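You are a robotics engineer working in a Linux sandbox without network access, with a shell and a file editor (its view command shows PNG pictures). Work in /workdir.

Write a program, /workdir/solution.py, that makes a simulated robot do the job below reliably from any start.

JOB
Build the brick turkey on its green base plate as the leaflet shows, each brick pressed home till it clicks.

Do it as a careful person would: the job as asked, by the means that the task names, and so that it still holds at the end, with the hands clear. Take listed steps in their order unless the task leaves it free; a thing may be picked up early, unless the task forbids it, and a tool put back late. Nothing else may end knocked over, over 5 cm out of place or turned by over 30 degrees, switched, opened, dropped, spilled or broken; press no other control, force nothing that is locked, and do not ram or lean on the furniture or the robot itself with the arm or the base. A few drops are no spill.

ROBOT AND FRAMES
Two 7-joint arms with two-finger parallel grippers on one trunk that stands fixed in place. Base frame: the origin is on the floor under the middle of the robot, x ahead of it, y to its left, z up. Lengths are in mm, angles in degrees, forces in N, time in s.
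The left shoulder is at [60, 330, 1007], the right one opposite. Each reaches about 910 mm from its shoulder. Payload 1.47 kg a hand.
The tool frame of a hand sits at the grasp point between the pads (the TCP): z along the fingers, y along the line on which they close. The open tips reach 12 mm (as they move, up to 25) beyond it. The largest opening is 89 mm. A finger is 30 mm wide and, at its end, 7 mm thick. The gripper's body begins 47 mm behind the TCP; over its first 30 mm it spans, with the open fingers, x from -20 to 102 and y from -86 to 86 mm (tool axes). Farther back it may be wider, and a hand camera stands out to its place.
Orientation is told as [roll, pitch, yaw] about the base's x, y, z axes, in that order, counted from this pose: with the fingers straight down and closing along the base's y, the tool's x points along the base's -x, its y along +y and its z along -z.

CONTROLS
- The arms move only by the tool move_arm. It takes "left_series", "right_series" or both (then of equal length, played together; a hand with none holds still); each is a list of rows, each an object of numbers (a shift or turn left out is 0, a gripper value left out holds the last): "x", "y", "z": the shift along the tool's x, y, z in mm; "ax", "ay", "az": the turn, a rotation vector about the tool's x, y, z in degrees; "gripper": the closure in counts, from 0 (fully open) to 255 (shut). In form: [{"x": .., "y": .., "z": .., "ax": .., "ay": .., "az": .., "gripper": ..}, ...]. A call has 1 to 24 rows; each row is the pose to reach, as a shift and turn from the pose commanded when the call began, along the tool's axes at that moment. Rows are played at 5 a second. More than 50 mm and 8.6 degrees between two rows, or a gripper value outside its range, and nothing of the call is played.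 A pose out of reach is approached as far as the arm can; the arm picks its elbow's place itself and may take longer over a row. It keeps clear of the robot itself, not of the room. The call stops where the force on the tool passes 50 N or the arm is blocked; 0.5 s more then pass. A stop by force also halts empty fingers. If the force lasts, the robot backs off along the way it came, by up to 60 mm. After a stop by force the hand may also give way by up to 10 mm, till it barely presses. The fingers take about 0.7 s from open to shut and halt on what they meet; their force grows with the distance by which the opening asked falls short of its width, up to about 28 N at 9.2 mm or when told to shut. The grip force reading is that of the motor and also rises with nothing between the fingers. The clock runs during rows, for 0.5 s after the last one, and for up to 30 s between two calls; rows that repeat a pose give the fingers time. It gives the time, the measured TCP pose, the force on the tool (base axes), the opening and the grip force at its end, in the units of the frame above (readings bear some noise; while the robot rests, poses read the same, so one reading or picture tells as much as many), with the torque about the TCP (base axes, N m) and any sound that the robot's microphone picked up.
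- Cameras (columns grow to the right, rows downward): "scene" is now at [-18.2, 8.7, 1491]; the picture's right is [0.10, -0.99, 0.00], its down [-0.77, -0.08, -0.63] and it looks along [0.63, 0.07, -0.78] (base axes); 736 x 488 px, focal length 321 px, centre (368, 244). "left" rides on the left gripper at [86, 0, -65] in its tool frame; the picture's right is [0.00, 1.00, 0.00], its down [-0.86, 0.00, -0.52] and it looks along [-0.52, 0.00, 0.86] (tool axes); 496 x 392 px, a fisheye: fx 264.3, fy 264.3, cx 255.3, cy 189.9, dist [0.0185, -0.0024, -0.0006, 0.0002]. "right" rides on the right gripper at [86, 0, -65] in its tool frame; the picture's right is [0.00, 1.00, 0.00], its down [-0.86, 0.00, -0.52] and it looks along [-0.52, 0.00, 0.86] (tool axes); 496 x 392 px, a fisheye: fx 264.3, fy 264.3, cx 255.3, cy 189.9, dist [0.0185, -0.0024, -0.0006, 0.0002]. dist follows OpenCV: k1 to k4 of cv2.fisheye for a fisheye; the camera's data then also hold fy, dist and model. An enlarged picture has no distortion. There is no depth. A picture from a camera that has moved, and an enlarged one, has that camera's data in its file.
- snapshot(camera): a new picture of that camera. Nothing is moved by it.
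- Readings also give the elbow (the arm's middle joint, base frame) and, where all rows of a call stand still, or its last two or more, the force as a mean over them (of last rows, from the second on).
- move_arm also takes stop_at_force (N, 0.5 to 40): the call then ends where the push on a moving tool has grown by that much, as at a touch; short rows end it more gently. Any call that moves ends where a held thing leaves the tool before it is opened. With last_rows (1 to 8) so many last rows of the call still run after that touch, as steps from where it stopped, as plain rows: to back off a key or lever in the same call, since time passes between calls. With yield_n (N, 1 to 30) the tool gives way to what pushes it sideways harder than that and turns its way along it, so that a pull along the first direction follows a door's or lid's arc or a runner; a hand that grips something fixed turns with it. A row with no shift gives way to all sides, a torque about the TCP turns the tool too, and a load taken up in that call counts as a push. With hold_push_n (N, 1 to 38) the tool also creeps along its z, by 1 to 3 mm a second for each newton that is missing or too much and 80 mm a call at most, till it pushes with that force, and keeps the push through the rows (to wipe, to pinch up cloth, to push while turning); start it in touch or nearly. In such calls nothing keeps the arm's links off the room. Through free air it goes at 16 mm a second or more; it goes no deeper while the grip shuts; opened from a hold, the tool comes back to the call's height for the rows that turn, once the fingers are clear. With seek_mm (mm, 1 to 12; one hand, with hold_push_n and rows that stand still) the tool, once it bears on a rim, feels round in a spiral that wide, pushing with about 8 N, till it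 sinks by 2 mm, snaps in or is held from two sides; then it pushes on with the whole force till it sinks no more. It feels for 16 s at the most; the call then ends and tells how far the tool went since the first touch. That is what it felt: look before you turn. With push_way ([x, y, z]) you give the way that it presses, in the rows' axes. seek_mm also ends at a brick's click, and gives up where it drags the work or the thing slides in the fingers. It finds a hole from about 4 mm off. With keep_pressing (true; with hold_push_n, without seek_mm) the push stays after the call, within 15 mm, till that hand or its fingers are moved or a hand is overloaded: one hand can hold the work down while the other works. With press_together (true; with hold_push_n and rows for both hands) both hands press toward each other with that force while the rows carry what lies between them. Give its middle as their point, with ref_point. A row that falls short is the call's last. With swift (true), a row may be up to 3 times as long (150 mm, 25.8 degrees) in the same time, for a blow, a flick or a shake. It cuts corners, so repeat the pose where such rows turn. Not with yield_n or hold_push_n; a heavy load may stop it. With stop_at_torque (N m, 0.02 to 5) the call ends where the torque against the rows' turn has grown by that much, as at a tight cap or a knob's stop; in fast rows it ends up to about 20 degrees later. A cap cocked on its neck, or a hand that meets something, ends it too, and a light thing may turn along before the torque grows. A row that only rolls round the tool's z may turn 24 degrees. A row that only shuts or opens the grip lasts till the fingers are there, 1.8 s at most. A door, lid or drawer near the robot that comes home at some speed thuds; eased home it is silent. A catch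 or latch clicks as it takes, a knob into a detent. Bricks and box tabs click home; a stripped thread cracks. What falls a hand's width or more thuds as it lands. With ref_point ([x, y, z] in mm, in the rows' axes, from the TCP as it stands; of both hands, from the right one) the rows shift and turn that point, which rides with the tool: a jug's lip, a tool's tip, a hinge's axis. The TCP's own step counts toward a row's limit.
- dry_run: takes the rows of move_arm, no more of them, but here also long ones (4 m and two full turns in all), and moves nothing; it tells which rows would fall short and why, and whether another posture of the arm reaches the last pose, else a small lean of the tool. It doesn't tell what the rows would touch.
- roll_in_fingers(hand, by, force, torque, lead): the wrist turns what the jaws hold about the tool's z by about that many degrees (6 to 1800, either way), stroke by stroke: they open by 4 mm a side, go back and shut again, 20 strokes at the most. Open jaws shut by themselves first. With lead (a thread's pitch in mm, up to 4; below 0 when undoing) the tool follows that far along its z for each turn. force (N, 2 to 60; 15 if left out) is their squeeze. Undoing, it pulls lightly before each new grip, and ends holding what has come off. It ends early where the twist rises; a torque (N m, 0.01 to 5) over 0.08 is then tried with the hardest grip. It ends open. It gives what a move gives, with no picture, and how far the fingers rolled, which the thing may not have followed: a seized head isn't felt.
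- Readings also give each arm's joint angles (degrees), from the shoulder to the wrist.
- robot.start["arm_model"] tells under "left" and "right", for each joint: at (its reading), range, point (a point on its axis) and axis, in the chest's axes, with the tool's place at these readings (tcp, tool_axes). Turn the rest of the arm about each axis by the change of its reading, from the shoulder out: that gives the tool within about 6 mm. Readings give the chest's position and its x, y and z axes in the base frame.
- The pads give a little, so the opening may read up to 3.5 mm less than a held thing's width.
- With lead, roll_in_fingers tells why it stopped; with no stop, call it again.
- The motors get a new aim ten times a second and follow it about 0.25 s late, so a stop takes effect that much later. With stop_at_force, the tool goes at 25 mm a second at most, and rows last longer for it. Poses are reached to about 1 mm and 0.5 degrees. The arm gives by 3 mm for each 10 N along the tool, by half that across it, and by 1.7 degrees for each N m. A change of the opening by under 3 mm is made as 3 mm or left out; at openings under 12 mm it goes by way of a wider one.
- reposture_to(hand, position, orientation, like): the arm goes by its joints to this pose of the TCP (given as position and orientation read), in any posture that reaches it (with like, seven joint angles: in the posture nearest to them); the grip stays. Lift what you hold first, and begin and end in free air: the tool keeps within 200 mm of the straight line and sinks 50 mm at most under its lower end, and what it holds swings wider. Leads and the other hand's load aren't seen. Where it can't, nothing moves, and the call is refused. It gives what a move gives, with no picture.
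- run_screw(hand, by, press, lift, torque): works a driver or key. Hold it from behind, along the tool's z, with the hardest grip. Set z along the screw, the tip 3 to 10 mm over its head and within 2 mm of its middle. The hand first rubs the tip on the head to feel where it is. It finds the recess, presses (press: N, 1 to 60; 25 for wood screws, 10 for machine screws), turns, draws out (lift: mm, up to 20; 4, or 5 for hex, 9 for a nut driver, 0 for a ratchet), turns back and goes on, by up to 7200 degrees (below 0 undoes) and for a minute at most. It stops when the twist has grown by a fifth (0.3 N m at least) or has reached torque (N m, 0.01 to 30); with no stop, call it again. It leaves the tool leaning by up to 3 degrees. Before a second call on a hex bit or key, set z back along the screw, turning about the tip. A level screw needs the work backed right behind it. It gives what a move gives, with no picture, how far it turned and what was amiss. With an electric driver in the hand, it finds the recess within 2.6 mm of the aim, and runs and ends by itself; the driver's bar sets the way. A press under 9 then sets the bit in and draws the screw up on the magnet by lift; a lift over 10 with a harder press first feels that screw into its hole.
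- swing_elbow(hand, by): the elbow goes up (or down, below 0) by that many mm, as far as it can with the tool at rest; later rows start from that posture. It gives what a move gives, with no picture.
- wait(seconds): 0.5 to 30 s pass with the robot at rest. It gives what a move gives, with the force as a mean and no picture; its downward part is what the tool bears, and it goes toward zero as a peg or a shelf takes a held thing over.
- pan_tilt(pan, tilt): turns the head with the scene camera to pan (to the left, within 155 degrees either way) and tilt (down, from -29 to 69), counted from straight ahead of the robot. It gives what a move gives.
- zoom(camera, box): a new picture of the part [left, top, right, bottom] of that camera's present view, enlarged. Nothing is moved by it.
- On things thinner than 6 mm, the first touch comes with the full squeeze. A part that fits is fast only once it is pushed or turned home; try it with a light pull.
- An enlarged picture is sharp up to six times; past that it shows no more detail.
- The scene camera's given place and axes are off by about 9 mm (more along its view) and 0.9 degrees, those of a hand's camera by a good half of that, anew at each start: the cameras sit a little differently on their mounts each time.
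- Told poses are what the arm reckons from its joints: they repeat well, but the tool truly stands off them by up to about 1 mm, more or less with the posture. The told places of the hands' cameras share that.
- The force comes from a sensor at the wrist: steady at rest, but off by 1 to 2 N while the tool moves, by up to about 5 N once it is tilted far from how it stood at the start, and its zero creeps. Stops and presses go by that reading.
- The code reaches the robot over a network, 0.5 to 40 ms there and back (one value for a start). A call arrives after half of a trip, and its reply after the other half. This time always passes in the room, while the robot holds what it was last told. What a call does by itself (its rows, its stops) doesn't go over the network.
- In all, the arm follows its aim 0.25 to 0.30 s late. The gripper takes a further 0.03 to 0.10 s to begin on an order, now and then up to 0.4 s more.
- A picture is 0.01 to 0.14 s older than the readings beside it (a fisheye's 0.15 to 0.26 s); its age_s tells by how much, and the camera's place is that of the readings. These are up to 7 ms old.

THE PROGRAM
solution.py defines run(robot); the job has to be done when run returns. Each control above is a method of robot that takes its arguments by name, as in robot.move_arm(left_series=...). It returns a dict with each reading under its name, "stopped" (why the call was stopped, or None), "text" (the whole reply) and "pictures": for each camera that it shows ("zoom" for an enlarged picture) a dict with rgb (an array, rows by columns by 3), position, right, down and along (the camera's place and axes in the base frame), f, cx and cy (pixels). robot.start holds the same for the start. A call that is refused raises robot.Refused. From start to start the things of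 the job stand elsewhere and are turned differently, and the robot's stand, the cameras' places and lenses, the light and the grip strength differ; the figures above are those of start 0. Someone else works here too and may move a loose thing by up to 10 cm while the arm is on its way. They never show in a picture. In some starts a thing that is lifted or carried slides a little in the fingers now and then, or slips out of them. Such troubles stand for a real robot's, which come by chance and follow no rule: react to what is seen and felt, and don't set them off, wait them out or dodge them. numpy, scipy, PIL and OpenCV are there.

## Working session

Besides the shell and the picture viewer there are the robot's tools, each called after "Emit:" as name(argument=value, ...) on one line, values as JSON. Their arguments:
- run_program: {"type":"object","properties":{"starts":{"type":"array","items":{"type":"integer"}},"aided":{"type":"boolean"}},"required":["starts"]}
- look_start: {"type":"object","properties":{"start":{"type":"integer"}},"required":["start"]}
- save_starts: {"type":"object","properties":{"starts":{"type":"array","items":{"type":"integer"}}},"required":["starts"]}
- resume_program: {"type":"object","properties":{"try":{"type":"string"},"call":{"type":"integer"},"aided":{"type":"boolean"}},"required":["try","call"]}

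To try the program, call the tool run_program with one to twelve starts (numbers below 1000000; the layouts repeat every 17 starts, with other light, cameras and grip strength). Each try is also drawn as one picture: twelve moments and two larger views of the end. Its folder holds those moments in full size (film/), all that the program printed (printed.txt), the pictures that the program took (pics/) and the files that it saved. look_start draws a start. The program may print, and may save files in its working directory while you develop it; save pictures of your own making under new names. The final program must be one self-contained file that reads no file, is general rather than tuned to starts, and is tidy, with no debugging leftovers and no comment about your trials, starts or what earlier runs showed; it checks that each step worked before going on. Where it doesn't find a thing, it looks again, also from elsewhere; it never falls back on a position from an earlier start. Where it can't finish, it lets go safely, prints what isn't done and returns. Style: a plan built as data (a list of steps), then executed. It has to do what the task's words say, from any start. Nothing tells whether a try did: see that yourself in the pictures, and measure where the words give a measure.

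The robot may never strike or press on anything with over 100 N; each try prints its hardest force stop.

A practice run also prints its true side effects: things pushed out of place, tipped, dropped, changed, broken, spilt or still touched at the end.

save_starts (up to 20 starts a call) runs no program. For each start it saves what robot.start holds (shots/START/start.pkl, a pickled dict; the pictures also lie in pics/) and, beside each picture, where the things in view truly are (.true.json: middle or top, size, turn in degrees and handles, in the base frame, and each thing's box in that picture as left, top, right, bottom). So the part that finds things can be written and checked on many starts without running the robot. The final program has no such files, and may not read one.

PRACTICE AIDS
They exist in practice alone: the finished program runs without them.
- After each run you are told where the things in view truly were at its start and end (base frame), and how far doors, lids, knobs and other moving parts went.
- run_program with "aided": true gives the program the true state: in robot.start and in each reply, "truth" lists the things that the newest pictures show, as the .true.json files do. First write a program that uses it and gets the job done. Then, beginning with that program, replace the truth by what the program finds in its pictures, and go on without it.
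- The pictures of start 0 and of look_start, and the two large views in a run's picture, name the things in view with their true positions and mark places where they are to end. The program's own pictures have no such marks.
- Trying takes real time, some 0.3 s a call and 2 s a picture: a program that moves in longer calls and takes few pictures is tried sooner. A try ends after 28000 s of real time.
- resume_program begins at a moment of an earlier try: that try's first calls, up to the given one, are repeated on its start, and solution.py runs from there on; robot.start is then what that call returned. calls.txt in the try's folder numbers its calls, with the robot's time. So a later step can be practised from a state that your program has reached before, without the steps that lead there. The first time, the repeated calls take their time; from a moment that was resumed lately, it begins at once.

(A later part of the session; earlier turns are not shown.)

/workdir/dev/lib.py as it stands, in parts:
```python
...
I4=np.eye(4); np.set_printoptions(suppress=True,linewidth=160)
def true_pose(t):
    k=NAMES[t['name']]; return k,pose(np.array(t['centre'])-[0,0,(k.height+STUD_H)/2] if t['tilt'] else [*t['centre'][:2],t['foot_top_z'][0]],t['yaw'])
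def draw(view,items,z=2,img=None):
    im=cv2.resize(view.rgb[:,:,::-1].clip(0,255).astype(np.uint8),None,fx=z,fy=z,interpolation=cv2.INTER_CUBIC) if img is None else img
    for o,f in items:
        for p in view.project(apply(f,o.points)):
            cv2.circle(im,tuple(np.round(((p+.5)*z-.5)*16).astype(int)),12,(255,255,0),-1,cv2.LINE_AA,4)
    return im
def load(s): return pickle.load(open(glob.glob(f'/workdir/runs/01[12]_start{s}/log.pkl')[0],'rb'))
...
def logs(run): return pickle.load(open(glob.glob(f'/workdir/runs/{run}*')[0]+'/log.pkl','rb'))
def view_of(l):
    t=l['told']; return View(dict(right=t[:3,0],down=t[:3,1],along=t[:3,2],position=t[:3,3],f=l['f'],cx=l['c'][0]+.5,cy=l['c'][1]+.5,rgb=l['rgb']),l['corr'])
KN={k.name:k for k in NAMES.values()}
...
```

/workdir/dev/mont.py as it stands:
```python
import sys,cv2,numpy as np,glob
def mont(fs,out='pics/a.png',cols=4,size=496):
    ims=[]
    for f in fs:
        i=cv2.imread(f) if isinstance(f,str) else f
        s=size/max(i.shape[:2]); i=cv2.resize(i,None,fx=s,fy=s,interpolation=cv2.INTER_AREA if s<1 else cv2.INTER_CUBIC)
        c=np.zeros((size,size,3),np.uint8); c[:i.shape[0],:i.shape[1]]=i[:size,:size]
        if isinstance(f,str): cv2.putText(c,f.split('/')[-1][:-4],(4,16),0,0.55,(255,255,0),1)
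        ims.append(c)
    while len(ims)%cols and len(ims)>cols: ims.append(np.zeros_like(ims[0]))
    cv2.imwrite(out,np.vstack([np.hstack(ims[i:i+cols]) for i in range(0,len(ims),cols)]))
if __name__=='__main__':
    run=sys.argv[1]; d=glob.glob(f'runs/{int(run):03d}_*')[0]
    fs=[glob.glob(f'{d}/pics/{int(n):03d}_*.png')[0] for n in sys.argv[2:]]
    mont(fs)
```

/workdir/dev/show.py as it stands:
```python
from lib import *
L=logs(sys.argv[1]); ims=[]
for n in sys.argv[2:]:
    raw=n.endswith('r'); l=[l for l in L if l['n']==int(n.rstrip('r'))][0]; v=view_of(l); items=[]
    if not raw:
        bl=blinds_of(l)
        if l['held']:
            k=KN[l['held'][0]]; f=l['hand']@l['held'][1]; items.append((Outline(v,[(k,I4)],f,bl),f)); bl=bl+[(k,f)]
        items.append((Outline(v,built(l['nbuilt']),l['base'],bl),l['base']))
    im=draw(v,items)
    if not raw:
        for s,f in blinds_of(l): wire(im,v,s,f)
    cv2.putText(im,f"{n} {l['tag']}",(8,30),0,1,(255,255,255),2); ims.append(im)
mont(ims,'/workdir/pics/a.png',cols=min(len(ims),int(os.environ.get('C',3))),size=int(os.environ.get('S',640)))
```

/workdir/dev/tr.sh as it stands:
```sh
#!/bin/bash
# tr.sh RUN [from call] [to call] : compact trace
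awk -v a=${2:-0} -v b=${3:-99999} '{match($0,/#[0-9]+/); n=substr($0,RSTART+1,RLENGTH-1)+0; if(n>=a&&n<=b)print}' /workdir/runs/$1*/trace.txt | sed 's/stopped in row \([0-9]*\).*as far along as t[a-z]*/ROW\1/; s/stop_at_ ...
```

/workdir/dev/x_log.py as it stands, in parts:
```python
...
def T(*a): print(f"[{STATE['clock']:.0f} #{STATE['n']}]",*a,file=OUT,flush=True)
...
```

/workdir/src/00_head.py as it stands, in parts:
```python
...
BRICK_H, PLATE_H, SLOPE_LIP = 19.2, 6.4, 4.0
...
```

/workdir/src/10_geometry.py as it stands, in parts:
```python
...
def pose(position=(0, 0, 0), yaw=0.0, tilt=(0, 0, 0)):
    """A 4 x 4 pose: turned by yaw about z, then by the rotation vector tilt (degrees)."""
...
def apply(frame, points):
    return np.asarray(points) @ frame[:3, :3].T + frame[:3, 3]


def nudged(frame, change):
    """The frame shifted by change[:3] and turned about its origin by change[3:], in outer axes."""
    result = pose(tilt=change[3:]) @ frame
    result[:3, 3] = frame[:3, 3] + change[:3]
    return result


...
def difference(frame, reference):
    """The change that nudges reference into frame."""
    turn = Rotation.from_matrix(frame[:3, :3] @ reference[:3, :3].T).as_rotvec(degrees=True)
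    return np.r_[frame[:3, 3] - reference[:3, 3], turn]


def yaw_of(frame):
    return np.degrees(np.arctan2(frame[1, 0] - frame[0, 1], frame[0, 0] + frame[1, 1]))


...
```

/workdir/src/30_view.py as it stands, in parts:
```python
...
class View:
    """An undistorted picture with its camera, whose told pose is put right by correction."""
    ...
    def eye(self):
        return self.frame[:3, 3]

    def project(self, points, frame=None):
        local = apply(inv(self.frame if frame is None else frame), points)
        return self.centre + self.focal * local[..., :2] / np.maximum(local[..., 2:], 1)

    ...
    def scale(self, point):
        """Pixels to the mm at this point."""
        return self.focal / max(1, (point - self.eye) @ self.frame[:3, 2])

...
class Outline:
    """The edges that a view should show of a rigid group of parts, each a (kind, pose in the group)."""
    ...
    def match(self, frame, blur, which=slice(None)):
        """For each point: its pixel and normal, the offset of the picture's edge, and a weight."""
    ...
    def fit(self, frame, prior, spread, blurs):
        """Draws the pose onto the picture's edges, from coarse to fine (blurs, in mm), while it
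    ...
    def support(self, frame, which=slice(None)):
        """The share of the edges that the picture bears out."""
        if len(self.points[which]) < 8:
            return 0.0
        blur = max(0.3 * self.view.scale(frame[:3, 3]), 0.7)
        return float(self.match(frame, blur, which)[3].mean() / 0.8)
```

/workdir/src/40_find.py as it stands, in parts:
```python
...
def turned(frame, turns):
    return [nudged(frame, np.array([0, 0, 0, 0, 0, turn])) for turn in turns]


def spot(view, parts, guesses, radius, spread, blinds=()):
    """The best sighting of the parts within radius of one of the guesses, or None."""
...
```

```bash
cd /workdir
dev/tr.sh 015_start7 0 30 | cut -c1-170; cd dev; python3 - <<'E'
from lib import *
print([l['n'] for l in logs('015_start7')])
E
grep -A1 "^7" ../layouts.txt | cut -c1-300; python3 show.py 015_start7 14
```

```text
[0 #0] empty
[1 #1] move l 1 [466.4, 259.1, 984.8] [-0.1, 0.1, 0.0] F [0.0, 0.0, 0.0] w 88.9 0.1 
[1 #2] move r 1 [451.3, -102.4, 1050.6] [0.0, 0.0, 0.0] F [0.0, 0.0, 0.1] w 88.9 0.0 
[1 #2] survey
[5 #3] move r 16 [260.0, -500.0, 999.9] [0.1, 0.3, -119.9] F [-0.2, 0.1, 0.1] w 88.9 0.0 
[10 #5] move l 15 [259.8, 500.3, 999.3] [0.0, 0.2, 120.0] F [-0.6, 0.1, -0.4] w 88.9 0.1 
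[11 #8] spot green base plate 1 ('0.90 0.95', [25.0, 0.8, -37.0, 1.2, 0.1, 26.9], '[565. 14.8 713. ] yaw 26.9 tilt [1.2 0.4]')
[11 #11] base [565. 14.8 713. ] yaw 26.9 tilt [1.2 0.4] level 713.0182257143216
[11 #11] calib
[18 #12] move l 19 [523.8, 6.7, 818.7] [-0.1, -0.1, 55.2] F [-0.1, 0.2, 0.0] w 88.9 0.0 
[19 #14] spot green base plate 1 None
[19 #14] SETBACK in calibrate_hand the model isn't where it was
[19 #14] empty
[21 #15] move l 1 [523.5, 5.9, 818.6] [-0.1, -0.1, 55.2] F [0.0, 0.2, 0.0] w 88.9 0.0 
[21 #15] survey
[25 #16] move l 19 [261.0, 500.2, 1000.6] [-0.1, 0.0, 119.7] F [0.0, 0.0, -0.2] w 88.9 0.1 
[25 #18] spot green base plate 1 ('0.89 0.95', [-3.3, -0.4, 0.5, 1.3, 0.3, 26.9], '[564.7 14.6 713.6] yaw 26.9 tilt [1.2 0.5]')
[25 #21] base [564.7 14.6 713.6] yaw 26.9 tilt [1.2 0.5] level 713.5608839472845
[25 #21] calib
[32 #22] move l 19 [525.2, 8.8, 818.6] [-0.1, 0.0, 55.3] F [0.0, 0.0, 0.0] w 88.9 0.1 
[33 #24] spot green base plate 1 None
[33 #24] SETBACK in calibrate_hand the model isn't where it was
[33 #24] empty
[35 #25] move l 1 [523.9, 8.2, 818.6] [-0.1, 0.0, 55.3] F [0.0, 0.0, 0.0] w 88.9 0.0 
[35 #25] survey
[39 #26] move l 19 [260.9, 500.2, 1001.1] [0.2, -0.1, 120.2] F [-0.3, 0.0, 0.0] w 88.9 0.1 
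[39 #28] spot green base plate 1 ('0.89 0.95', [-3.4, -0.3, 0.1, 1.2, 0.2, 26.9], '[564.6 14.7 713.7] yaw 26.9 tilt [1.2 0.5]')
[14, 24, 34]
```

```bash
cd /workdir && python3 - <<'E'
import json,glob
for s in range(17):
    t=json.load(open(glob.glob(f'shots/{s}/pics/*scene.true.json')[0])) if glob.glob(f'shots/{s}/pics/*scene.true.json') else json.load(open(glob.glob(f'shots/{s}/*scene*.true.json')[0]))
    t=t if isinstance(t,list) else t.get('things',t)
    g=[x for x in t if 'green' in x['name']]
    print(s,[(x['centre'],x['foot_top_z']) for x in g], sorted({x['foot_top_z'][0] for x in t}))
E
```

```text
0 [([669.0, 33.0, 753.0], [748.0, 759.0])] [740.0, 748.0]
1 [([721.0, 75.0, 753.0], [748.0, 759.0])] [740.0, 748.0]
2 [([634.0, -4.0, 753.0], [748.0, 759.0])] [740.0, 748.0]
3 [([599.0, -30.0, 753.0], [748.0, 759.0])] [740.0, 748.0]
4 [([629.0, -100.0, 753.0], [748.0, 759.0])] [740.0, 748.0]
5 [([516.0, -42.0, 753.0], [748.0, 759.0])] [740.0, 748.0]
6 [([457.0, -39.0, 753.0], [748.0, 759.0])] [740.0, 748.0]
7 [([564.0, -7.0, 753.0], [748.0, 759.0])] [740.0, 748.0]
8 [([667.0, 95.0, 753.0], [748.0, 759.0])] [740.0, 748.0]
9 [([601.0, 4.0, 753.0], [748.0, 759.0])] [740.0, 748.0]
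10 [([555.0, -25.0, 753.0], [748.0, 759.0])] [740.0, 748.0]
11 [([624.0, 136.0, 753.0], [748.0, 759.0])] [740.0, 748.0]
12 [([687.0, -89.0, 753.0], [748.0, 759.0])] [740.0, 748.0]
13 [([659.0, -85.0, 753.0], [748.0, 759.0])] [740.0, 748.0]
14 [([585.0, 81.0, 753.0], [748.0, 759.0])] [740.0, 748.0]
15 [([729.0, 89.0, 753.0], [748.0, 759.0])] [740.0, 748.0]
16 [([636.0, 110.0, 753.0], [748.0, 759.0])] [740.0, 748.0]
```

View /workdir/pics/a.png

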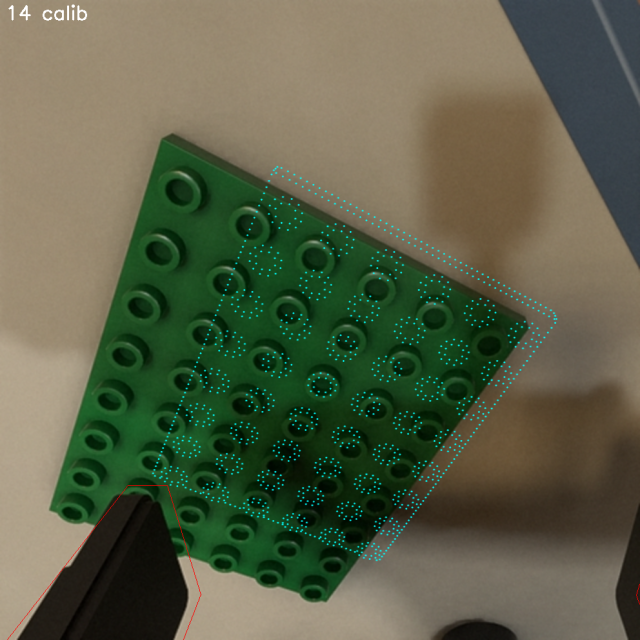

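```bash
cd /workdir/dev && cat collect.py | head -70; python3 - <<'E'
from lib import *
for s in (1,9,14,15):
    L=load(s); print(s,[(l['tag'],l.get('name','')[:22]) for l in L if l['tag']!='survey'][:30]); 
print(L[-1].keys())
E
```

```text
import numpy as np, cv2, pickle
from scipy.spatial.transform import Rotation as Rot
R0=np.diag([-1.,1,-1])
def rot(rpy): return Rot.from_euler('xyz',rpy,degrees=True).as_matrix()@R0
def project(pic,P):
    P=np.atleast_2d(P)-pic['position']
    x,y,z=P@pic['right'],P@pic['down'],P@pic['along']
    if pic.get('model')=='fisheye':
        r=np.hypot(x,y); th=np.arctan2(r,z); k=pic['dist']
        td=th*(1+k[0]*th**2+k[1]*th**4+k[2]*th**6+k[3]*th**8)
        return np.c_[pic['cx']+pic['f']*td*x/np.maximum(r,1e-9),pic['cy']+pic['fy']*td*y/np.maximum(r,1e-9)]
    return np.c_[pic['cx']+pic['f']*x/z,pic['cy']+pic['f']*y/z]
def run(robot):
    S=dict(last=robot.start); log=[]
    rng=np.random.default_rng(int(robot.start['left_position'][0]*10))
    truth=robot.start['truth']
    SH=dict(left=np.array([60,330.]),right=np.array([60,-330.]))
    def pose(h): return np.array(S['last'][h+'_position'],float),rot(S['last'][h+'_orientation'])
    def polar(h,p):
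        d=np.array(p[:2])-SH[h]; return np.hypot(*d),np.degrees(np.arctan2(d[1],d[0]))
    def go(h,p,yaw):
        for k in range(4):
            p0,Q=pose(h); r0,a0=polar(h,p0); r1,a1=polar(h,p)
            q7=S['last'][h+'_joint angles'][6]; g=180+(q7 if h=='left' else -q7)
            t0=S['last'][h+'_orientation'][2]-a0; t0=g+(t0-g+180)%360-180
            t1=(yaw-a1)%360
            y0,y1=t0+a0,t1+a1
            n=int(max(1,np.ceil(abs(y1-y0)/8),np.ceil(np.linalg.norm([r1-r0,np.radians(a1-a0)*max(r0,r1),p[2]-p0[2]])/48)))
            rows=[]
            for s in np.arange(1,n+1)/n:
                r,a=r0+(r1-r0)*s,np.radians(a0+(a1-a0)*s)
                q=np.r_[SH[h]+r*np.array([np.cos(a),np.sin(a)]),p0[2]+(p[2]-p0[2])*s]
                d=Q.T@(q-p0); w=np.degrees(Rot.from_matrix(Q.T@rot([0,0,y0+(y1-y0)*s])).as_rotvec())
                rows.append(dict(zip(('x','y','z','ax','ay','az'),map(float,np.r_[d,w]))))
            S['last']=robot.move_arm(**{h+'_series':rows[:21]})
            if n<=21: break
        e=np.linalg.norm(pose(h)[0]-p)
        if e>4 or S['last']['stopped']: print('short',h,np.round(p),round(t1),round(e,1),S['last']['stopped'],S['last'][h+'_joint angles'])
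    def zoom_at(h,p,rad,tag):
        cam=dict(robot.start['pictures'][h])
        if h!='scene':
            pos,R=pose(h)
            cam['position']=pos+R@np.array([86,0,-65.]); cam['right']=R@np.array([0,1.,0]); cam['down']=R@np.array([-.856,0,-.517]); cam['along']=R@np.array([-.517,0,.856])
        u,v=project(cam,np.array(p,float))[0]; s=cam['f']*rad/np.linalg.norm(cam['position']-p)
        H,W=cam['rgb'].shape[:2]; sv=s*(H/W if h=='scene' else 1)
        r=robot.zoom(camera=h,box=[max(0,u-s),max(0,v-sv),min(W,u+s),min(H,v+sv)])
        log.append(dict(cam=h,tag=tag,aim=np.array(p),pic=r['pictures']['zoom'],read={k:v for k,v in S['last'].items() if k not in('pictures','text','truth','arm_model')},truth=r.get('truth')))
    go('left',[260,500,1000],120); go('right',[260,-500,1000],-120)
    r=robot.snapshot(camera='scene'); log.append(dict(cam='scene',tag='full',pic=r['pictures']['scene'],truth=r['truth']))
    truth=r['truth']
    base=[t for t in truth if 'green' in t['name']][0]; c=np.array(base['centre'])
    for dy in (-300,30,360): zoom_at('scene',c+[-50,dy,0],260,'survey')
    for h in ('left','right'):
        rr,a=polar(h,c)
        for tw in ((70,180,290) if h=='left' else (290,180,70)):
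            p=c+[0,0,105]; 
            if rr>690: p[:2]=SH[h]+(c[:2]-SH[h])*690/rr
            go(h,p,a+tw); zoom_at(h,c,85,'calib')
        mine=[t for t in truth if t is not base and (t['centre'][1]>0)==(h=='left')]
        mine.sort(key=lambda t:abs(t['centre'][1]))
        for t in mine:
            p=np.array(t['centre'])+np.r_[rng.normal(0,5,2),0]; rr,a=polar(h,p)
            cur=(S['last'][h+'_orientation'][2]-a)%360
            tw=min([(t['yaw']+k-a)%360 for k in (0,180)],key=lambda x:abs(x-cur)+1000*(not 30<x<330))
            q=np.r_[p[:2],838]
            if rr>700: q[:2]=SH[h]+(p[:2]-SH[h])*700/rr
            go(h,q,a+tw+rng.normal(0,3)); zoom_at(h,p,62,t)
        go(h,[260,500 if h=='left' else -500,1000],120 if h=='left' else -120)
    pickle.dump(log,open('log.pkl','wb'))
    print('clock',S['last']['clock'])
1 [('full', ''), ('calib', ''), ('calib', ''), ('calib', ''), ({'name': 'brown two-by-four brick', 'centre': [498.0, 129.0, 759.0], 'size': [64.0, 32.0, 23.0], 'yaw': 137.0, 'tilt': 12, 'foot_top_z': [740.0, 777.0]}, ''), ({'name': 'yellow two-by-two sloped brick', 'centre': [494.0, 245.0, 756.0], 'size': [32.0, 32.0, 23.0], 'yaw': -1.0, 'tilt': 20, 'foot_top_z': [740.0, 773.0]}, ''), ({'name': 'brown two-by-two brick', 'centre': [691.0, 256.0, 760.0], 'size': [32.0, 32.0, 23.0], 'yaw': 90.0, 'tilt': 0, 'foot_top_z': [748.0, 771.0]}, ''), ({'name': 'black round brick', 'centre': [641.0, 264.0, 760.0], 'size': [32.0, 32.0, 23.0], 'yaw': 42.0, 'tilt': 0, 'foot_top_z': [748.0, 771.0]}, ''), ({'name': 'yellow two-by-two sloped brick', 'centre': [783.0, 308.0, 760.0], 'size': [32.0, 32.0, 23.0], 'yaw': -118.0, 'tilt': 0, 'foot_top_z': [748.0, 771.0]}, ''), ({'name': 'orange two-by-four brick', 'centre': [624.0, 362.0, 760.0], 'size': [64.0, 32.0, 23.0], 'yaw':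 88.0, 'tilt': 0, 'foot_top_z': [748.0, 771.0]}, ''), ({'name': 'orange two-by-four building plate', 'centre': [559.0, 377.0, 753.0], 'size': [64.0, 32.0, 11.0], 'yaw': 89.0, 'tilt': 0, 'foot_top_z': [748.0, 759.0]}, ''), ({'name': 'red two-by-three brick', 'centre': [710.0, 404.0, 760.0], 'size': [48.0, 32.0, 23.0], 'yaw': -168.0, 'tilt': 0, 'foot_top_z': [748.0, 771.0]}, ''), ({'name': 'yellow two-by-four brick', 'centre': [748.0, 488.0, 760.0], 'size': [64.0, 32.0, 23.0], 'yaw': -3.0, 'tilt': 0, 'foot_top_z': [748.0, 771.0]}, ''), ({'name': 'yellow two-by-three building plate', 'centre': [539.0, 513.0, 753.0], 'size': [48.0, 32.0, 11.0], 'yaw': -136.0, 'tilt': 0, 'foot_top_z': [748.0, 759.0]}, ''), ({'name': 'red two-by-two brick', 'centre': [692.0, 575.0, 752.0], 'size': [32.0, 32.0, 23.0], 'yaw': -82.0, 'tilt': 0, 'foot_top_z': [740.0, 763.0]}, ''), ('calib', ''), ('calib', ''), ('calib', ''), ({'name': 'brown two-by-four brick', 'centre': [625.0, -25.0, 760.0], 'size': [64.0, 32.0, 23.0], 'yaw': 93.0, 'tilt': 0, 'foot_top_z': [748.0, 771.0]}, ''), ({'name': 'orange two-by-four brick', 'centre': [707.0, -108.0, 760.0], 'size': [64.0, 32.0, 23.0], 'yaw': 145.0, 'tilt': 0, 'foot_top_z': [748.0, 771.0]}, ''), ({'name': 'red two-by-three brick', 'centre': [577.0, -131.0, 760.0], 'size': [48.0, 32.0, 23.0], 'yaw': 106.0, 'tilt': 0, 'foot_top_z': [748.0, 771.0]}, ''), ({'name': 'brown two-by-four brick', 'centre': [615.0, -291.0, 757.0], 'size': [64.0, 32.0, 23.0], 'yaw': 117.0, 'tilt': 9, 'foot_top_z': [740.0, 775.0]}, '')]
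9 [('full', ''), ('calib', ''), ('calib', ''), ('calib', ''), ({'name': 'black round brick', 'centre': [560.0, 140.0, 760.0], 'size': [32.0, 32.0, 23.0], 'yaw': -87.0, 'tilt': 0, 'foot_top_z': [748.0, 771.0]}, ''), ({'name': 'brown two-by-two brick', 'centre': [617.0, 169.0, 760.0], 'size': [32.0, 32.0, 23.0], 'yaw': -104.0, 'tilt': 0, 'foot_top_z': [748.0, 771.0]}, ''), ({'name': 'yellow two-by-two sloped brick', 'centre': [609.0, 226.0, 760.0], 'size': [32.0, 32.0, 23.0], 'yaw': -147.0, 'tilt': 0, 'foot_top_z': [748.0, 771.0]}, ''), ({'name': 'red two-by-three brick', 'centre': [457.0, 273.0, 760.0], 'size': [48.0, 32.0, 23.0], 'yaw': 66.0, 'tilt': 0, 'foot_top_z': [748.0, 771.0]}, ''), ({'name': 'orange two-by-four building plate', 'centre': [681.0, 279.0, 753.0], 'size': [64.0, 32.0, 11.0], 'yaw': -156.0, 'tilt': 0, 'foot_top_z': [748.0, 759.0]}, ''), ({'name': 'orange two-by-four brick', 'centre': [588.0, 317.0, 760.0], 'size': [64.0, 32.0, 23.0], 'yaw': 88.0, 'tilt': 0, 'foot_top_z': [748.0, 771.0]}, ''), ({'name': 'yellow two-by-four brick', 'centre': [493.0, 395.0, 760.0], 'size': [64.0, 32.0, 23.0], 'yaw': -131.0, 'tilt': 0, 'foot_top_z': [748.0, 771.0]}, ''), ({'name': 'yellow two-by-two sloped brick', 'centre': [395.0, 403.0, 757.0], 'size': [32.0, 32.0, 23.0], 'yaw': 7.0, 'tilt': 25, 'foot_top_z': [740.0, 774.0]}, ''), ({'name': 'red two-by-two brick', 'centre': [625.0, 478.0, 752.0], 'size': [32.0, 32.0, 23.0], 'yaw': 69.0, 'tilt': 0, 'foot_top_z': [740.0, 763.0]}, ''), ({'name': 'yellow two-by-three building plate', 'centre': [458.0, 483.0, 745.0], 'size': [48.0, 32.0, 11.0], 'yaw': -41.0, 'tilt': 0, 'foot_top_z': [740.0, 751.0]}, ''), ('calib', ''), ('calib', ''), ('calib', ''), ({'name': 'brown two-by-four brick', 'centre': [407.0, -117.0, 760.0], 'size':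 [64.0, 32.0, 23.0], 'yaw': 83.0, 'tilt': 0, 'foot_top_z': [748.0, 771.0]}, ''), ({'name': 'brown two-by-four brick', 'centre': [585.0, -124.0, 760.0], 'size': [64.0, 32.0, 23.0], 'yaw': 168.0, 'tilt': 0, 'foot_top_z': [748.0, 771.0]}, ''), ({'name': 'red two-by-three brick', 'centre': [657.0, -157.0, 760.0], 'size': [48.0, 32.0, 23.0], 'yaw': 118.0, 'tilt': 0, 'foot_top_z': [748.0, 771.0]}, ''), ({'name': 'orange two-by-four brick', 'centre': [427.0, -305.0, 760.0], 'size': [64.0, 32.0, 23.0], 'yaw': -44.0, 'tilt': 0, 'foot_top_z': [748.0, 771.0]}, ''), ({'name': 'brown two-by-four brick', 'centre': [543.0, -341.0, 760.0], 'size': [64.0, 32.0, 23.0], 'yaw': 76.0, 'tilt': 0, 'foot_top_z': [748.0, 771.0]}, '')]
14 [('full', ''), ('calib', ''), ('calib', ''), ('calib', ''), ({'name': 'brown two-by-four brick', 'centre': [432.0, 18.0, 760.0], 'size': [64.0, 32.0, 23.0], 'yaw': -57.0, 'tilt': 0, 'foot_top_z': [748.0, 771.0]}, ''), ({'name': 'black round brick', 'centre': [506.0, 193.0, 760.0], 'size': [32.0, 32.0, 23.0], 'yaw': 179.0, 'tilt': 0, 'foot_top_z': [748.0, 771.0]}, ''), ({'name': 'brown two-by-two brick', 'centre': [574.0, 204.0, 760.0], 'size': [32.0, 32.0, 23.0], 'yaw': 90.0, 'tilt': 0, 'foot_top_z': [748.0, 771.0]}, ''), ({'name': 'yellow two-by-two sloped brick', 'centre': [480.0, 242.0, 760.0], 'size': [32.0, 32.0, 23.0], 'yaw': -174.0, 'tilt': 0, 'foot_top_z': [748.0, 771.0]}, ''), ({'name': 'yellow two-by-two sloped brick', 'centre': [582.0, 263.0, 760.0], 'size': [32.0, 32.0, 23.0], 'yaw': 86.0, 'tilt': 0, 'foot_top_z': [748.0, 771.0]}, ''), ({'name': 'orange two-by-four brick', 'centre': [507.0, 311.0, 760.0], 'size': [64.0, 32.0, 23.0], 'yaw': 88.0, 'tilt': 0, 'foot_top_z': [748.0, 771.0]}, ''), ({'name': 'orange two-by-four building plate', 'centre': [560.0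, 339.0, 753.0], 'size': [64.0, 32.0, 11.0], 'yaw': 77.0, 'tilt': 0, 'foot_top_z': [748.0, 759.0]}, ''), ({'name': 'red two-by-three brick', 'centre': [661.0, 371.0, 760.0], 'size': [48.0, 32.0, 23.0], 'yaw': -170.0, 'tilt': 0, 'foot_top_z': [748.0, 771.0]}, ''), ({'name': 'yellow two-by-three building plate', 'centre': [492.0, 442.0, 753.0], 'size': [48.0, 32.0, 11.0], 'yaw': 27.0, 'tilt': 0, 'foot_top_z': [748.0, 759.0]}, ''), ({'name': 'red two-by-two brick', 'centre': [425.0, 537.0, 752.0], 'size': [32.0, 32.0, 23.0], 'yaw': 170.0, 'tilt': 0, 'foot_top_z': [740.0, 763.0]}, ''), ({'name': 'yellow two-by-four brick', 'centre': [568.0, 544.0, 752.0], 'size': [64.0, 32.0, 23.0], 'yaw': -50.0, 'tilt': 0, 'foot_top_z': [740.0, 763.0]}, ''), ('calib', ''), ('calib', ''), ('calib', ''), ({'name': 'brown two-by-four brick', 'centre': [545.0, -46.0, 760.0], 'size': [64.0, 32.0, 23.0], 'yaw': -81.0, 'tilt': 0, 'foot_top_z': [748.0, 771.0]}, ''), ({'name': 'red two-by-three brick', 'centre': [592.0, -131.0, 760.0], 'size': [48.0, 32.0, 23.0], 'yaw': 54.0, 'tilt': 0, 'foot_top_z': [748.0, 771.0]}, ''), ({'name': 'orange two-by-four brick', 'centre': [459.0, -196.0, 760.0], 'size': [64.0, 32.0, 23.0], 'yaw': 99.0, 'tilt': 0, 'foot_top_z': [748.0, 771.0]}, ''), ({'name': 'brown two-by-four brick', 'centre': [464.0, -337.0, 757.0], 'size': [64.0, 32.0, 23.0], 'yaw': 175.0, 'tilt': 17, 'foot_top_z': [740.0, 773.0]}, '')]
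15 [('full', ''), ('calib', ''), ('calib', ''), ('calib', ''), ({'name': 'brown two-by-four brick', 'centre': [589.0, 8.0, 760.0], 'size': [64.0, 32.0, 23.0], 'yaw': 151.0, 'tilt': 0, 'foot_top_z': [748.0, 771.0]}, ''), ({'name': 'yellow two-by-two sloped brick', 'centre': [562.0, 73.0, 760.0], 'size': [32.0, 32.0, 23.0], 'yaw': -158.0, 'tilt': 0, 'foot_top_z': [748.0, 771.0]}, ''), ({'name': 'brown two-by-two brick', 'centre': [741.0, 206.0, 760.0], 'size': [32.0, 32.0, 23.0], 'yaw': 90.0, 'tilt': 0, 'foot_top_z': [748.0, 771.0]}, ''), ({'name': 'black round brick', 'centre': [673.0, 226.0, 760.0], 'size': [32.0, 32.0, 23.0], 'yaw': -92.0, 'tilt': 0, 'foot_top_z': [748.0, 771.0]}, ''), ({'name': 'red two-by-three brick', 'centre': [688.0, 298.0, 760.0], 'size': [48.0, 32.0, 23.0], 'yaw': 77.0, 'tilt': 0, 'foot_top_z': [748.0, 771.0]}, ''), ({'name': 'orange two-by-four building plate', 'centre': [607.0, 299.0, 753.0], 'size': [64.0, 32.0, 11.0], 'yaw': -15.0, 'tilt': 0, 'foot_top_z': [748.0, 759.0]}, ''), ({'name': 'orange two-by-four brick', 'centre': [809.0, 336.0, 760.0], 'size': [64.0, 32.0, 23.0], 'yaw': 41.0, 'tilt': 0, 'foot_top_z': [748.0, 771.0]}, ''), ({'name': 'yellow two-by-four brick', 'centre': [644.0, 411.0, 760.0], 'size': [64.0, 32.0, 23.0], 'yaw': 159.0, 'tilt': 0, 'foot_top_z': [748.0, 771.0]}, ''), ({'name': 'yellow two-by-three building plate', 'centre': [795.0, 430.0, 753.0], 'size': [48.0, 32.0, 11.0], 'yaw': 146.0, 'tilt': 0, 'foot_top_z': [748.0, 759.0]}, ''), ({'name': 'yellow two-by-two sloped brick', 'centre': [568.0, 468.0, 760.0], 'size': [32.0, 32.0, 23.0], 'yaw': -109.0, 'tilt': 1, 'foot_top_z': [748.0, 772.0]}, ''), ({'name': 'red two-by-two brick', 'centre': [765.0, 490.0, 756.0], 'size': [32.0, 32.0, 23.0], 'yaw': -174.0, 'tilt': 18, 'foot_top_z':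 [740.0, 772.0]}, ''), ('calib', ''), ('calib', ''), ('calib', ''), ({'name': 'brown two-by-four brick', 'centre': [701.0, -45.0, 760.0], 'size': [64.0, 32.0, 23.0], 'yaw': -106.0, 'tilt': 0, 'foot_top_z': [748.0, 771.0]}, ''), ({'name': 'orange two-by-four brick', 'centre': [579.0, -180.0, 760.0], 'size': [64.0, 32.0, 23.0], 'yaw': -84.0, 'tilt': 0, 'foot_top_z': [748.0, 771.0]}, ''), ({'name': 'red two-by-three brick', 'centre': [665.0, -198.0, 760.0], 'size': [48.0, 32.0, 23.0], 'yaw': 89.0, 'tilt': 0, 'foot_top_z': [748.0, 771.0]}, ''), ({'name': 'brown two-by-four brick', 'centre': [660.0, -266.0, 760.0], 'size': [64.0, 32.0, 23.0], 'yaw': -175.0, 'tilt': 0, 'foot_top_z': [748.0, 771.0]}, '')]
dict_keys(['cam', 'tag', 'aim', 'pic', 'read', 'truth'])
```

```bash
cd /workdir/dev && cat > t_slope.py <<'E'
from lib import *
ims=[]
for s in (1,9,14,15):
    for l in load(s):
        t=l['tag']
        if isinstance(t,dict) and 'slope' in t['name'] and t['tilt']==0:
            k,f=true_pose(t); v=View(l['pic'])
            S=spot(v,[(k,I4)],turned(f,(0,-8,8)),14,(8,8,4,6,6,10))
            print(s,f'{S.support:.2f}',difference(inv(f)@S.frame,I4).round(1))
            p=v.project(apply(S.frame,[0,0,10]))*3; im=draw(v,[(S.outline,S.frame)],3); r=int(v.scale(S.frame[:3,3])*3*30)
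            ims.append(im[max(0,int(p[1])-r):int(p[1])+r,max(0,int(p[0])-r):int(p[0])+r])
mont(ims[:6],'/workdir/pics/a.png',cols=3,size=520)
E
python3 t_slope.py
```

```text
1 0.86 [ 8.   9.4 -7.3  0.2 -3.   1.1]
9 0.79 [ 3.7  2.7 -5.7  0.3 -3.1 -0.2]
14 0.82 [ 0.4  2.5 -1.2 -0.1 -2.7  1.2]
14 0.83 [ 0.4 -4.5 -2.4 -0.7 -0.7  1. ]
15 0.80 [10.8  4.9 -9.2  0.  -3.5 -0.1]
```

View /workdir/pics/a.png

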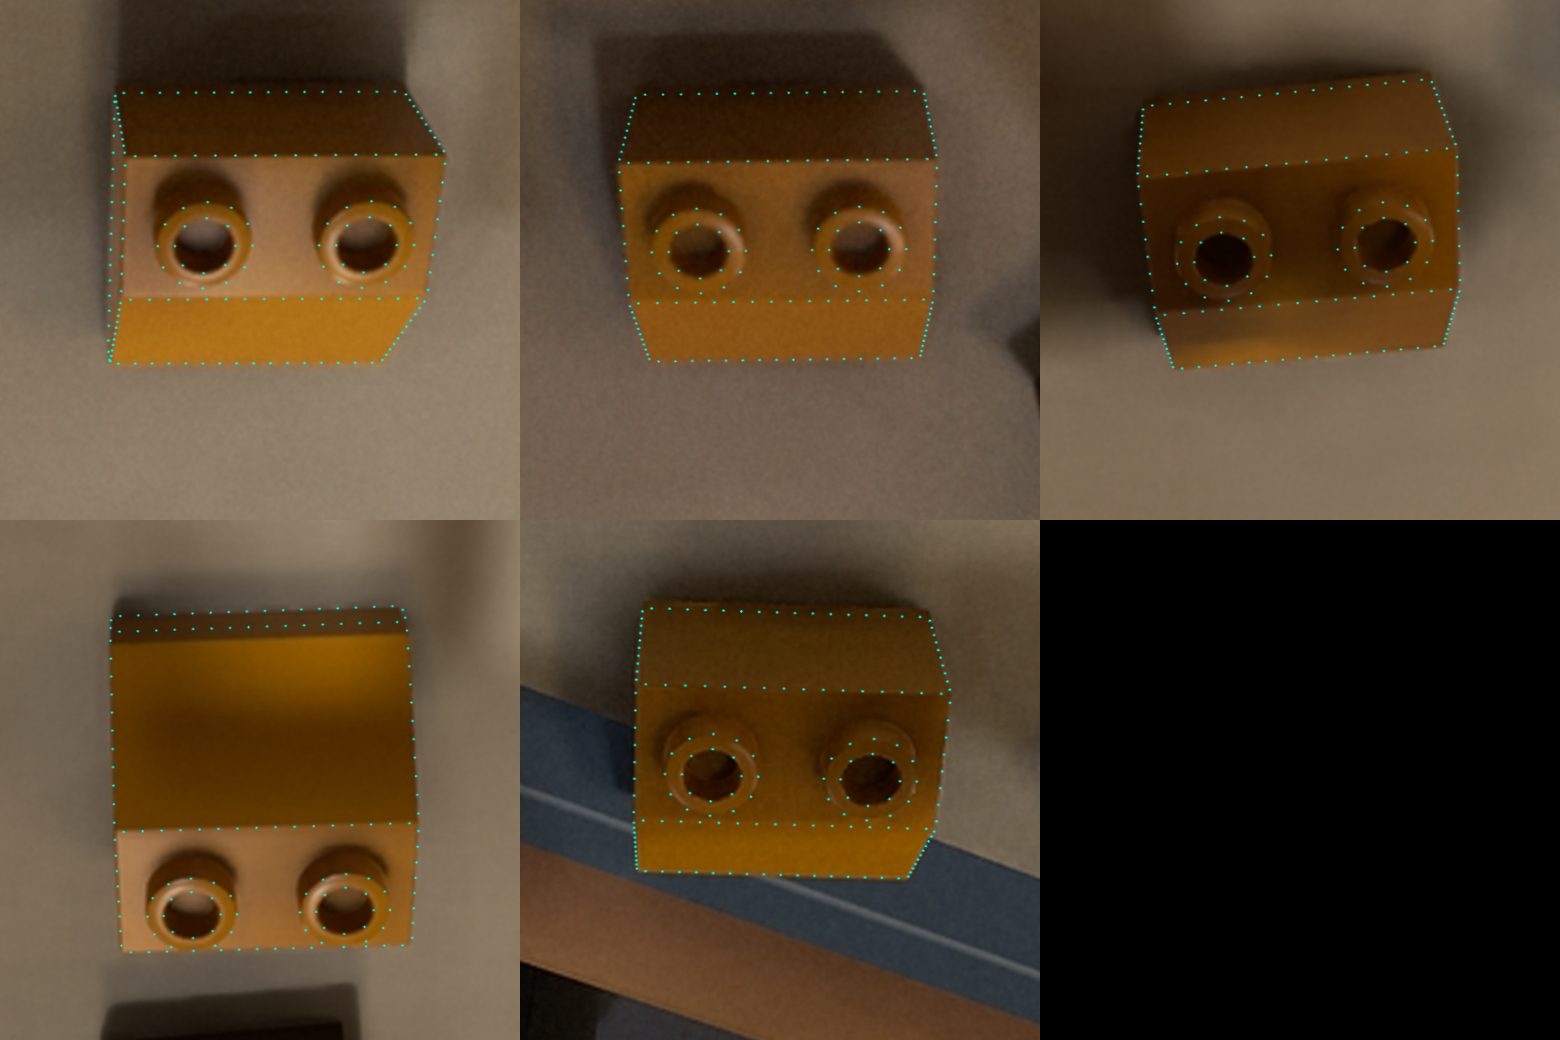

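```bash
cd /workdir/dev && cat > t_dims.py <<'E'
from lib import *
import lib
data=[]
for s in (1,9,14,15):
    for l in load(s):
        t=l['tag']
        if isinstance(t,dict) and t['tilt']==0:
            k,f=true_pose(t); v=View(l['pic'])
            S=spot(v,[(k,I4)],turned(f,(0,-8,8)),16,(8,8,4,6,6,10))
            if S and S.support>.7: data.append([v,k.name,S.frame])
for r in ('015_start5','015_start0','017'):
    for l in logs(r):
        for name,n,f,sup,bs in l.get('spots',[]):
            if n==1 and sup>.75 and l['tag'] in('pick','calib'): data.append([view_of(l),name,f])
print(len(data))
names=['lip','studh','studr','holer','holez','inset','bricktop','bottom','platetop','roundr','nearr','crease']
def deform(k,o,p,eye):
    P=o.points.copy(); st=o.on_stud; lip,sh,sr,hr,hz,ins,bt,bot,pt,rr,nr,cr=p
    c=k.studs[cdist(P[:,:2],k.studs).argmin(1)]; d=P[:,:2]-c; r=norm(d,axis=1); u=d/r[:,None]
    outer=st&(r>4); inner=st&(r<4); near=((eye[:2]-c)*u).sum(1)>0
    P[outer&~near,:2]+=sr*u[outer&~near]; P[outer&near,:2]+=nr*u[outer&near]; P[inner,:2]+=hr*u[inner]; P[outer,2]+=sh; P[inner,2]+=hz
    b=~st; z=o.points[:,2]; top=pt if k.height<10 else bt
    if k.form=='slope':
        roof=b&(P[:,0]>0.01)&(z>SLOPE_LIP-.01); P[roof,2]+=lip*P[roof,0]/k.half[0]
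        P[b&(abs(P[:,0])<.01)&(z>19),0]+=cr
    P[b,2]+=np.where(z[b]>k.height-.01,top,np.where(z[b]<.01,bot,0))
    P[b,:2]*=1-(rr if k.form=='round' else ins)/k.half
    return P
p=np.zeros(len(names)); p[0]=2
for it in range(5):
    H=np.eye(len(p))*1e-2; g=np.zeros(len(p)); sup=[]; tl={}
    for d in data:
        v,name,f=d; k=KN[name]; o=Outline(v,[(k,I4)],f); eye=apply(inv(f),v.eye); P0=o.points.copy()
        pts=lambda q:deform(k,type('O',(),dict(points=P0,on_stud=o.on_stud)),q,eye)
        o.points=pts(p); f=o.fit(f,f,(8,8,8,8,8,8),(.6,.4,.3)); d[2]=f; sup.append(o.support(f)); tl.setdefault(name,[]).append(difference(inv(v.frame)@f,inv(v.frame)@pose(yaw=yaw_of(f)))[3])
        sc=v.scale(f[:3,3]); px,nm,off,w=o.match(f,max(.7,.3*sc))
        J=np.array([((v.project(apply(f,pts(p+.01*e)))-px)*nm).sum(1)/.01 for e in np.eye(len(p))]).T/sc
        K=np.array([((v.project(apply(nudged(f,.01*e),o.points))-px)*nm).sum(1)/.01 for e in np.eye(6)]).T/sc
        W=np.sqrt(w)[:,None]; J*=W; K*=W; r=off/sc*W[:,0]
        K=np.r_[K,np.eye(6)*1e-3]; J=np.r_[J,np.zeros((6,len(p)))]; r=np.r_[r,np.zeros(6)]
        J=J-K@np.linalg.lstsq(K,J,rcond=None)[0]; H+=J.T@J; g+=J.T@r
    fix=[names.index('bottom'),names.index('bricktop'),names.index('platetop')] if len(sys.argv)>1 else []
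    for i in fix: H[i,i]+=1e6
    p+=1.5*np.linalg.solve(H,g)
    print(f'{np.mean(sup):.3f}',dict(zip(names,p.round(2).tolist())))
print('sd',dict(zip(names,(0.15*np.sqrt(np.diag(inv(H)))).round(2).tolist())))
print({k[:10]:round(float(np.mean(x)),1) for k,x in tl.items()})
E
python3 t_dims.py; python3 t_dims.py fix | tail -3
```

```text
74
0.881 {'lip': 3.43, 'studh': 0.02, 'studr': -0.03, 'holer': -0.13, 'holez': 0.17, 'inset': 0.24, 'bricktop': 0.18, 'bottom': 0.43, 'platetop': 0.05, 'roundr': 0.31, 'nearr': -0.2, 'crease': 0.03}
0.889 {'lip': 3.02, 'studh': -0.07, 'studr': 0.02, 'holer': -0.09, 'holez': 0.16, 'inset': 0.19, 'bricktop': 0.18, 'bottom': 0.34, 'platetop': 0.09, 'roundr': 0.29, 'nearr': -0.22, 'crease': 0.0}
0.890 {'lip': 3.09, 'studh': -0.08, 'studr': 0.02, 'holer': -0.1, 'holez': 0.15, 'inset': 0.2, 'bricktop': 0.16, 'bottom': 0.34, 'platetop': 0.06, 'roundr': 0.3, 'nearr': -0.23, 'crease': 0.01}
0.890 {'lip': 3.07, 'studh': -0.08, 'studr': 0.02, 'holer': -0.1, 'holez': 0.15, 'inset': 0.2, 'bricktop': 0.17, 'bottom': 0.35, 'platetop': 0.07, 'roundr': 0.3, 'nearr': -0.23, 'crease': 0.01}
0.890 {'lip': 3.08, 'studh': -0.09, 'studr': 0.02, 'holer': -0.1, 'holez': 0.15, 'inset': 0.2, 'bricktop': 0.17, 'bottom': 0.34, 'platetop': 0.07, 'roundr': 0.29, 'nearr': -0.23, 'crease': 0.01}
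sd {'lip': 0.12, 'studh': 0.11, 'studr': 0.0, 'holer': 0.0, 'holez': 0.11, 'inset': 0.0, 'bricktop': 0.11, 'bottom': 0.11, 'platetop': 0.11, 'roundr': 0.02, 'nearr': 0.0, 'crease': 0.03}
{'brown 2x2 ': 0.2, 'black roun': 0.1, 'yellow slo': -0.1, 'orange 2x4': -0.3, 'red 2x3 br': -0.1, 'yellow 2x4': -0.1, 'yellow 2x3': -0.2, 'red 2x2 br': 0.1, 'brown 2x4 ': -0.0, 'green base': -0.3}
0.890 {'lip': 2.8, 'studh': -0.23, 'studr': 0.02, 'holer': -0.1, 'holez': 0.01, 'inset': 0.2, 'bricktop': 0.0, 'bottom': 0.0, 'platetop': -0.0, 'roundr': 0.29, 'nearr': -0.23, 'crease': -0.0}
sd {'lip': 0.06, 'studh': 0.01, 'studr': 0.0, 'holer': 0.0, 'holez': 0.01, 'inset': 0.0, 'bricktop': 0.0, 'bottom': 0.0, 'platetop': 0.0, 'roundr': 0.02, 'nearr': 0.0, 'crease': 0.03}
{'brown 2x2 ': 0.0, 'black roun': -0.1, 'yellow slo': -0.3, 'orange 2x4': -0.3, 'red 2x3 br': -0.1, 'yellow 2x4': -0.2, 'yellow 2x3': -0.2, 'red 2x2 br': -0.0, 'brown 2x4 ': -0.1, 'green base': -0.3}
```

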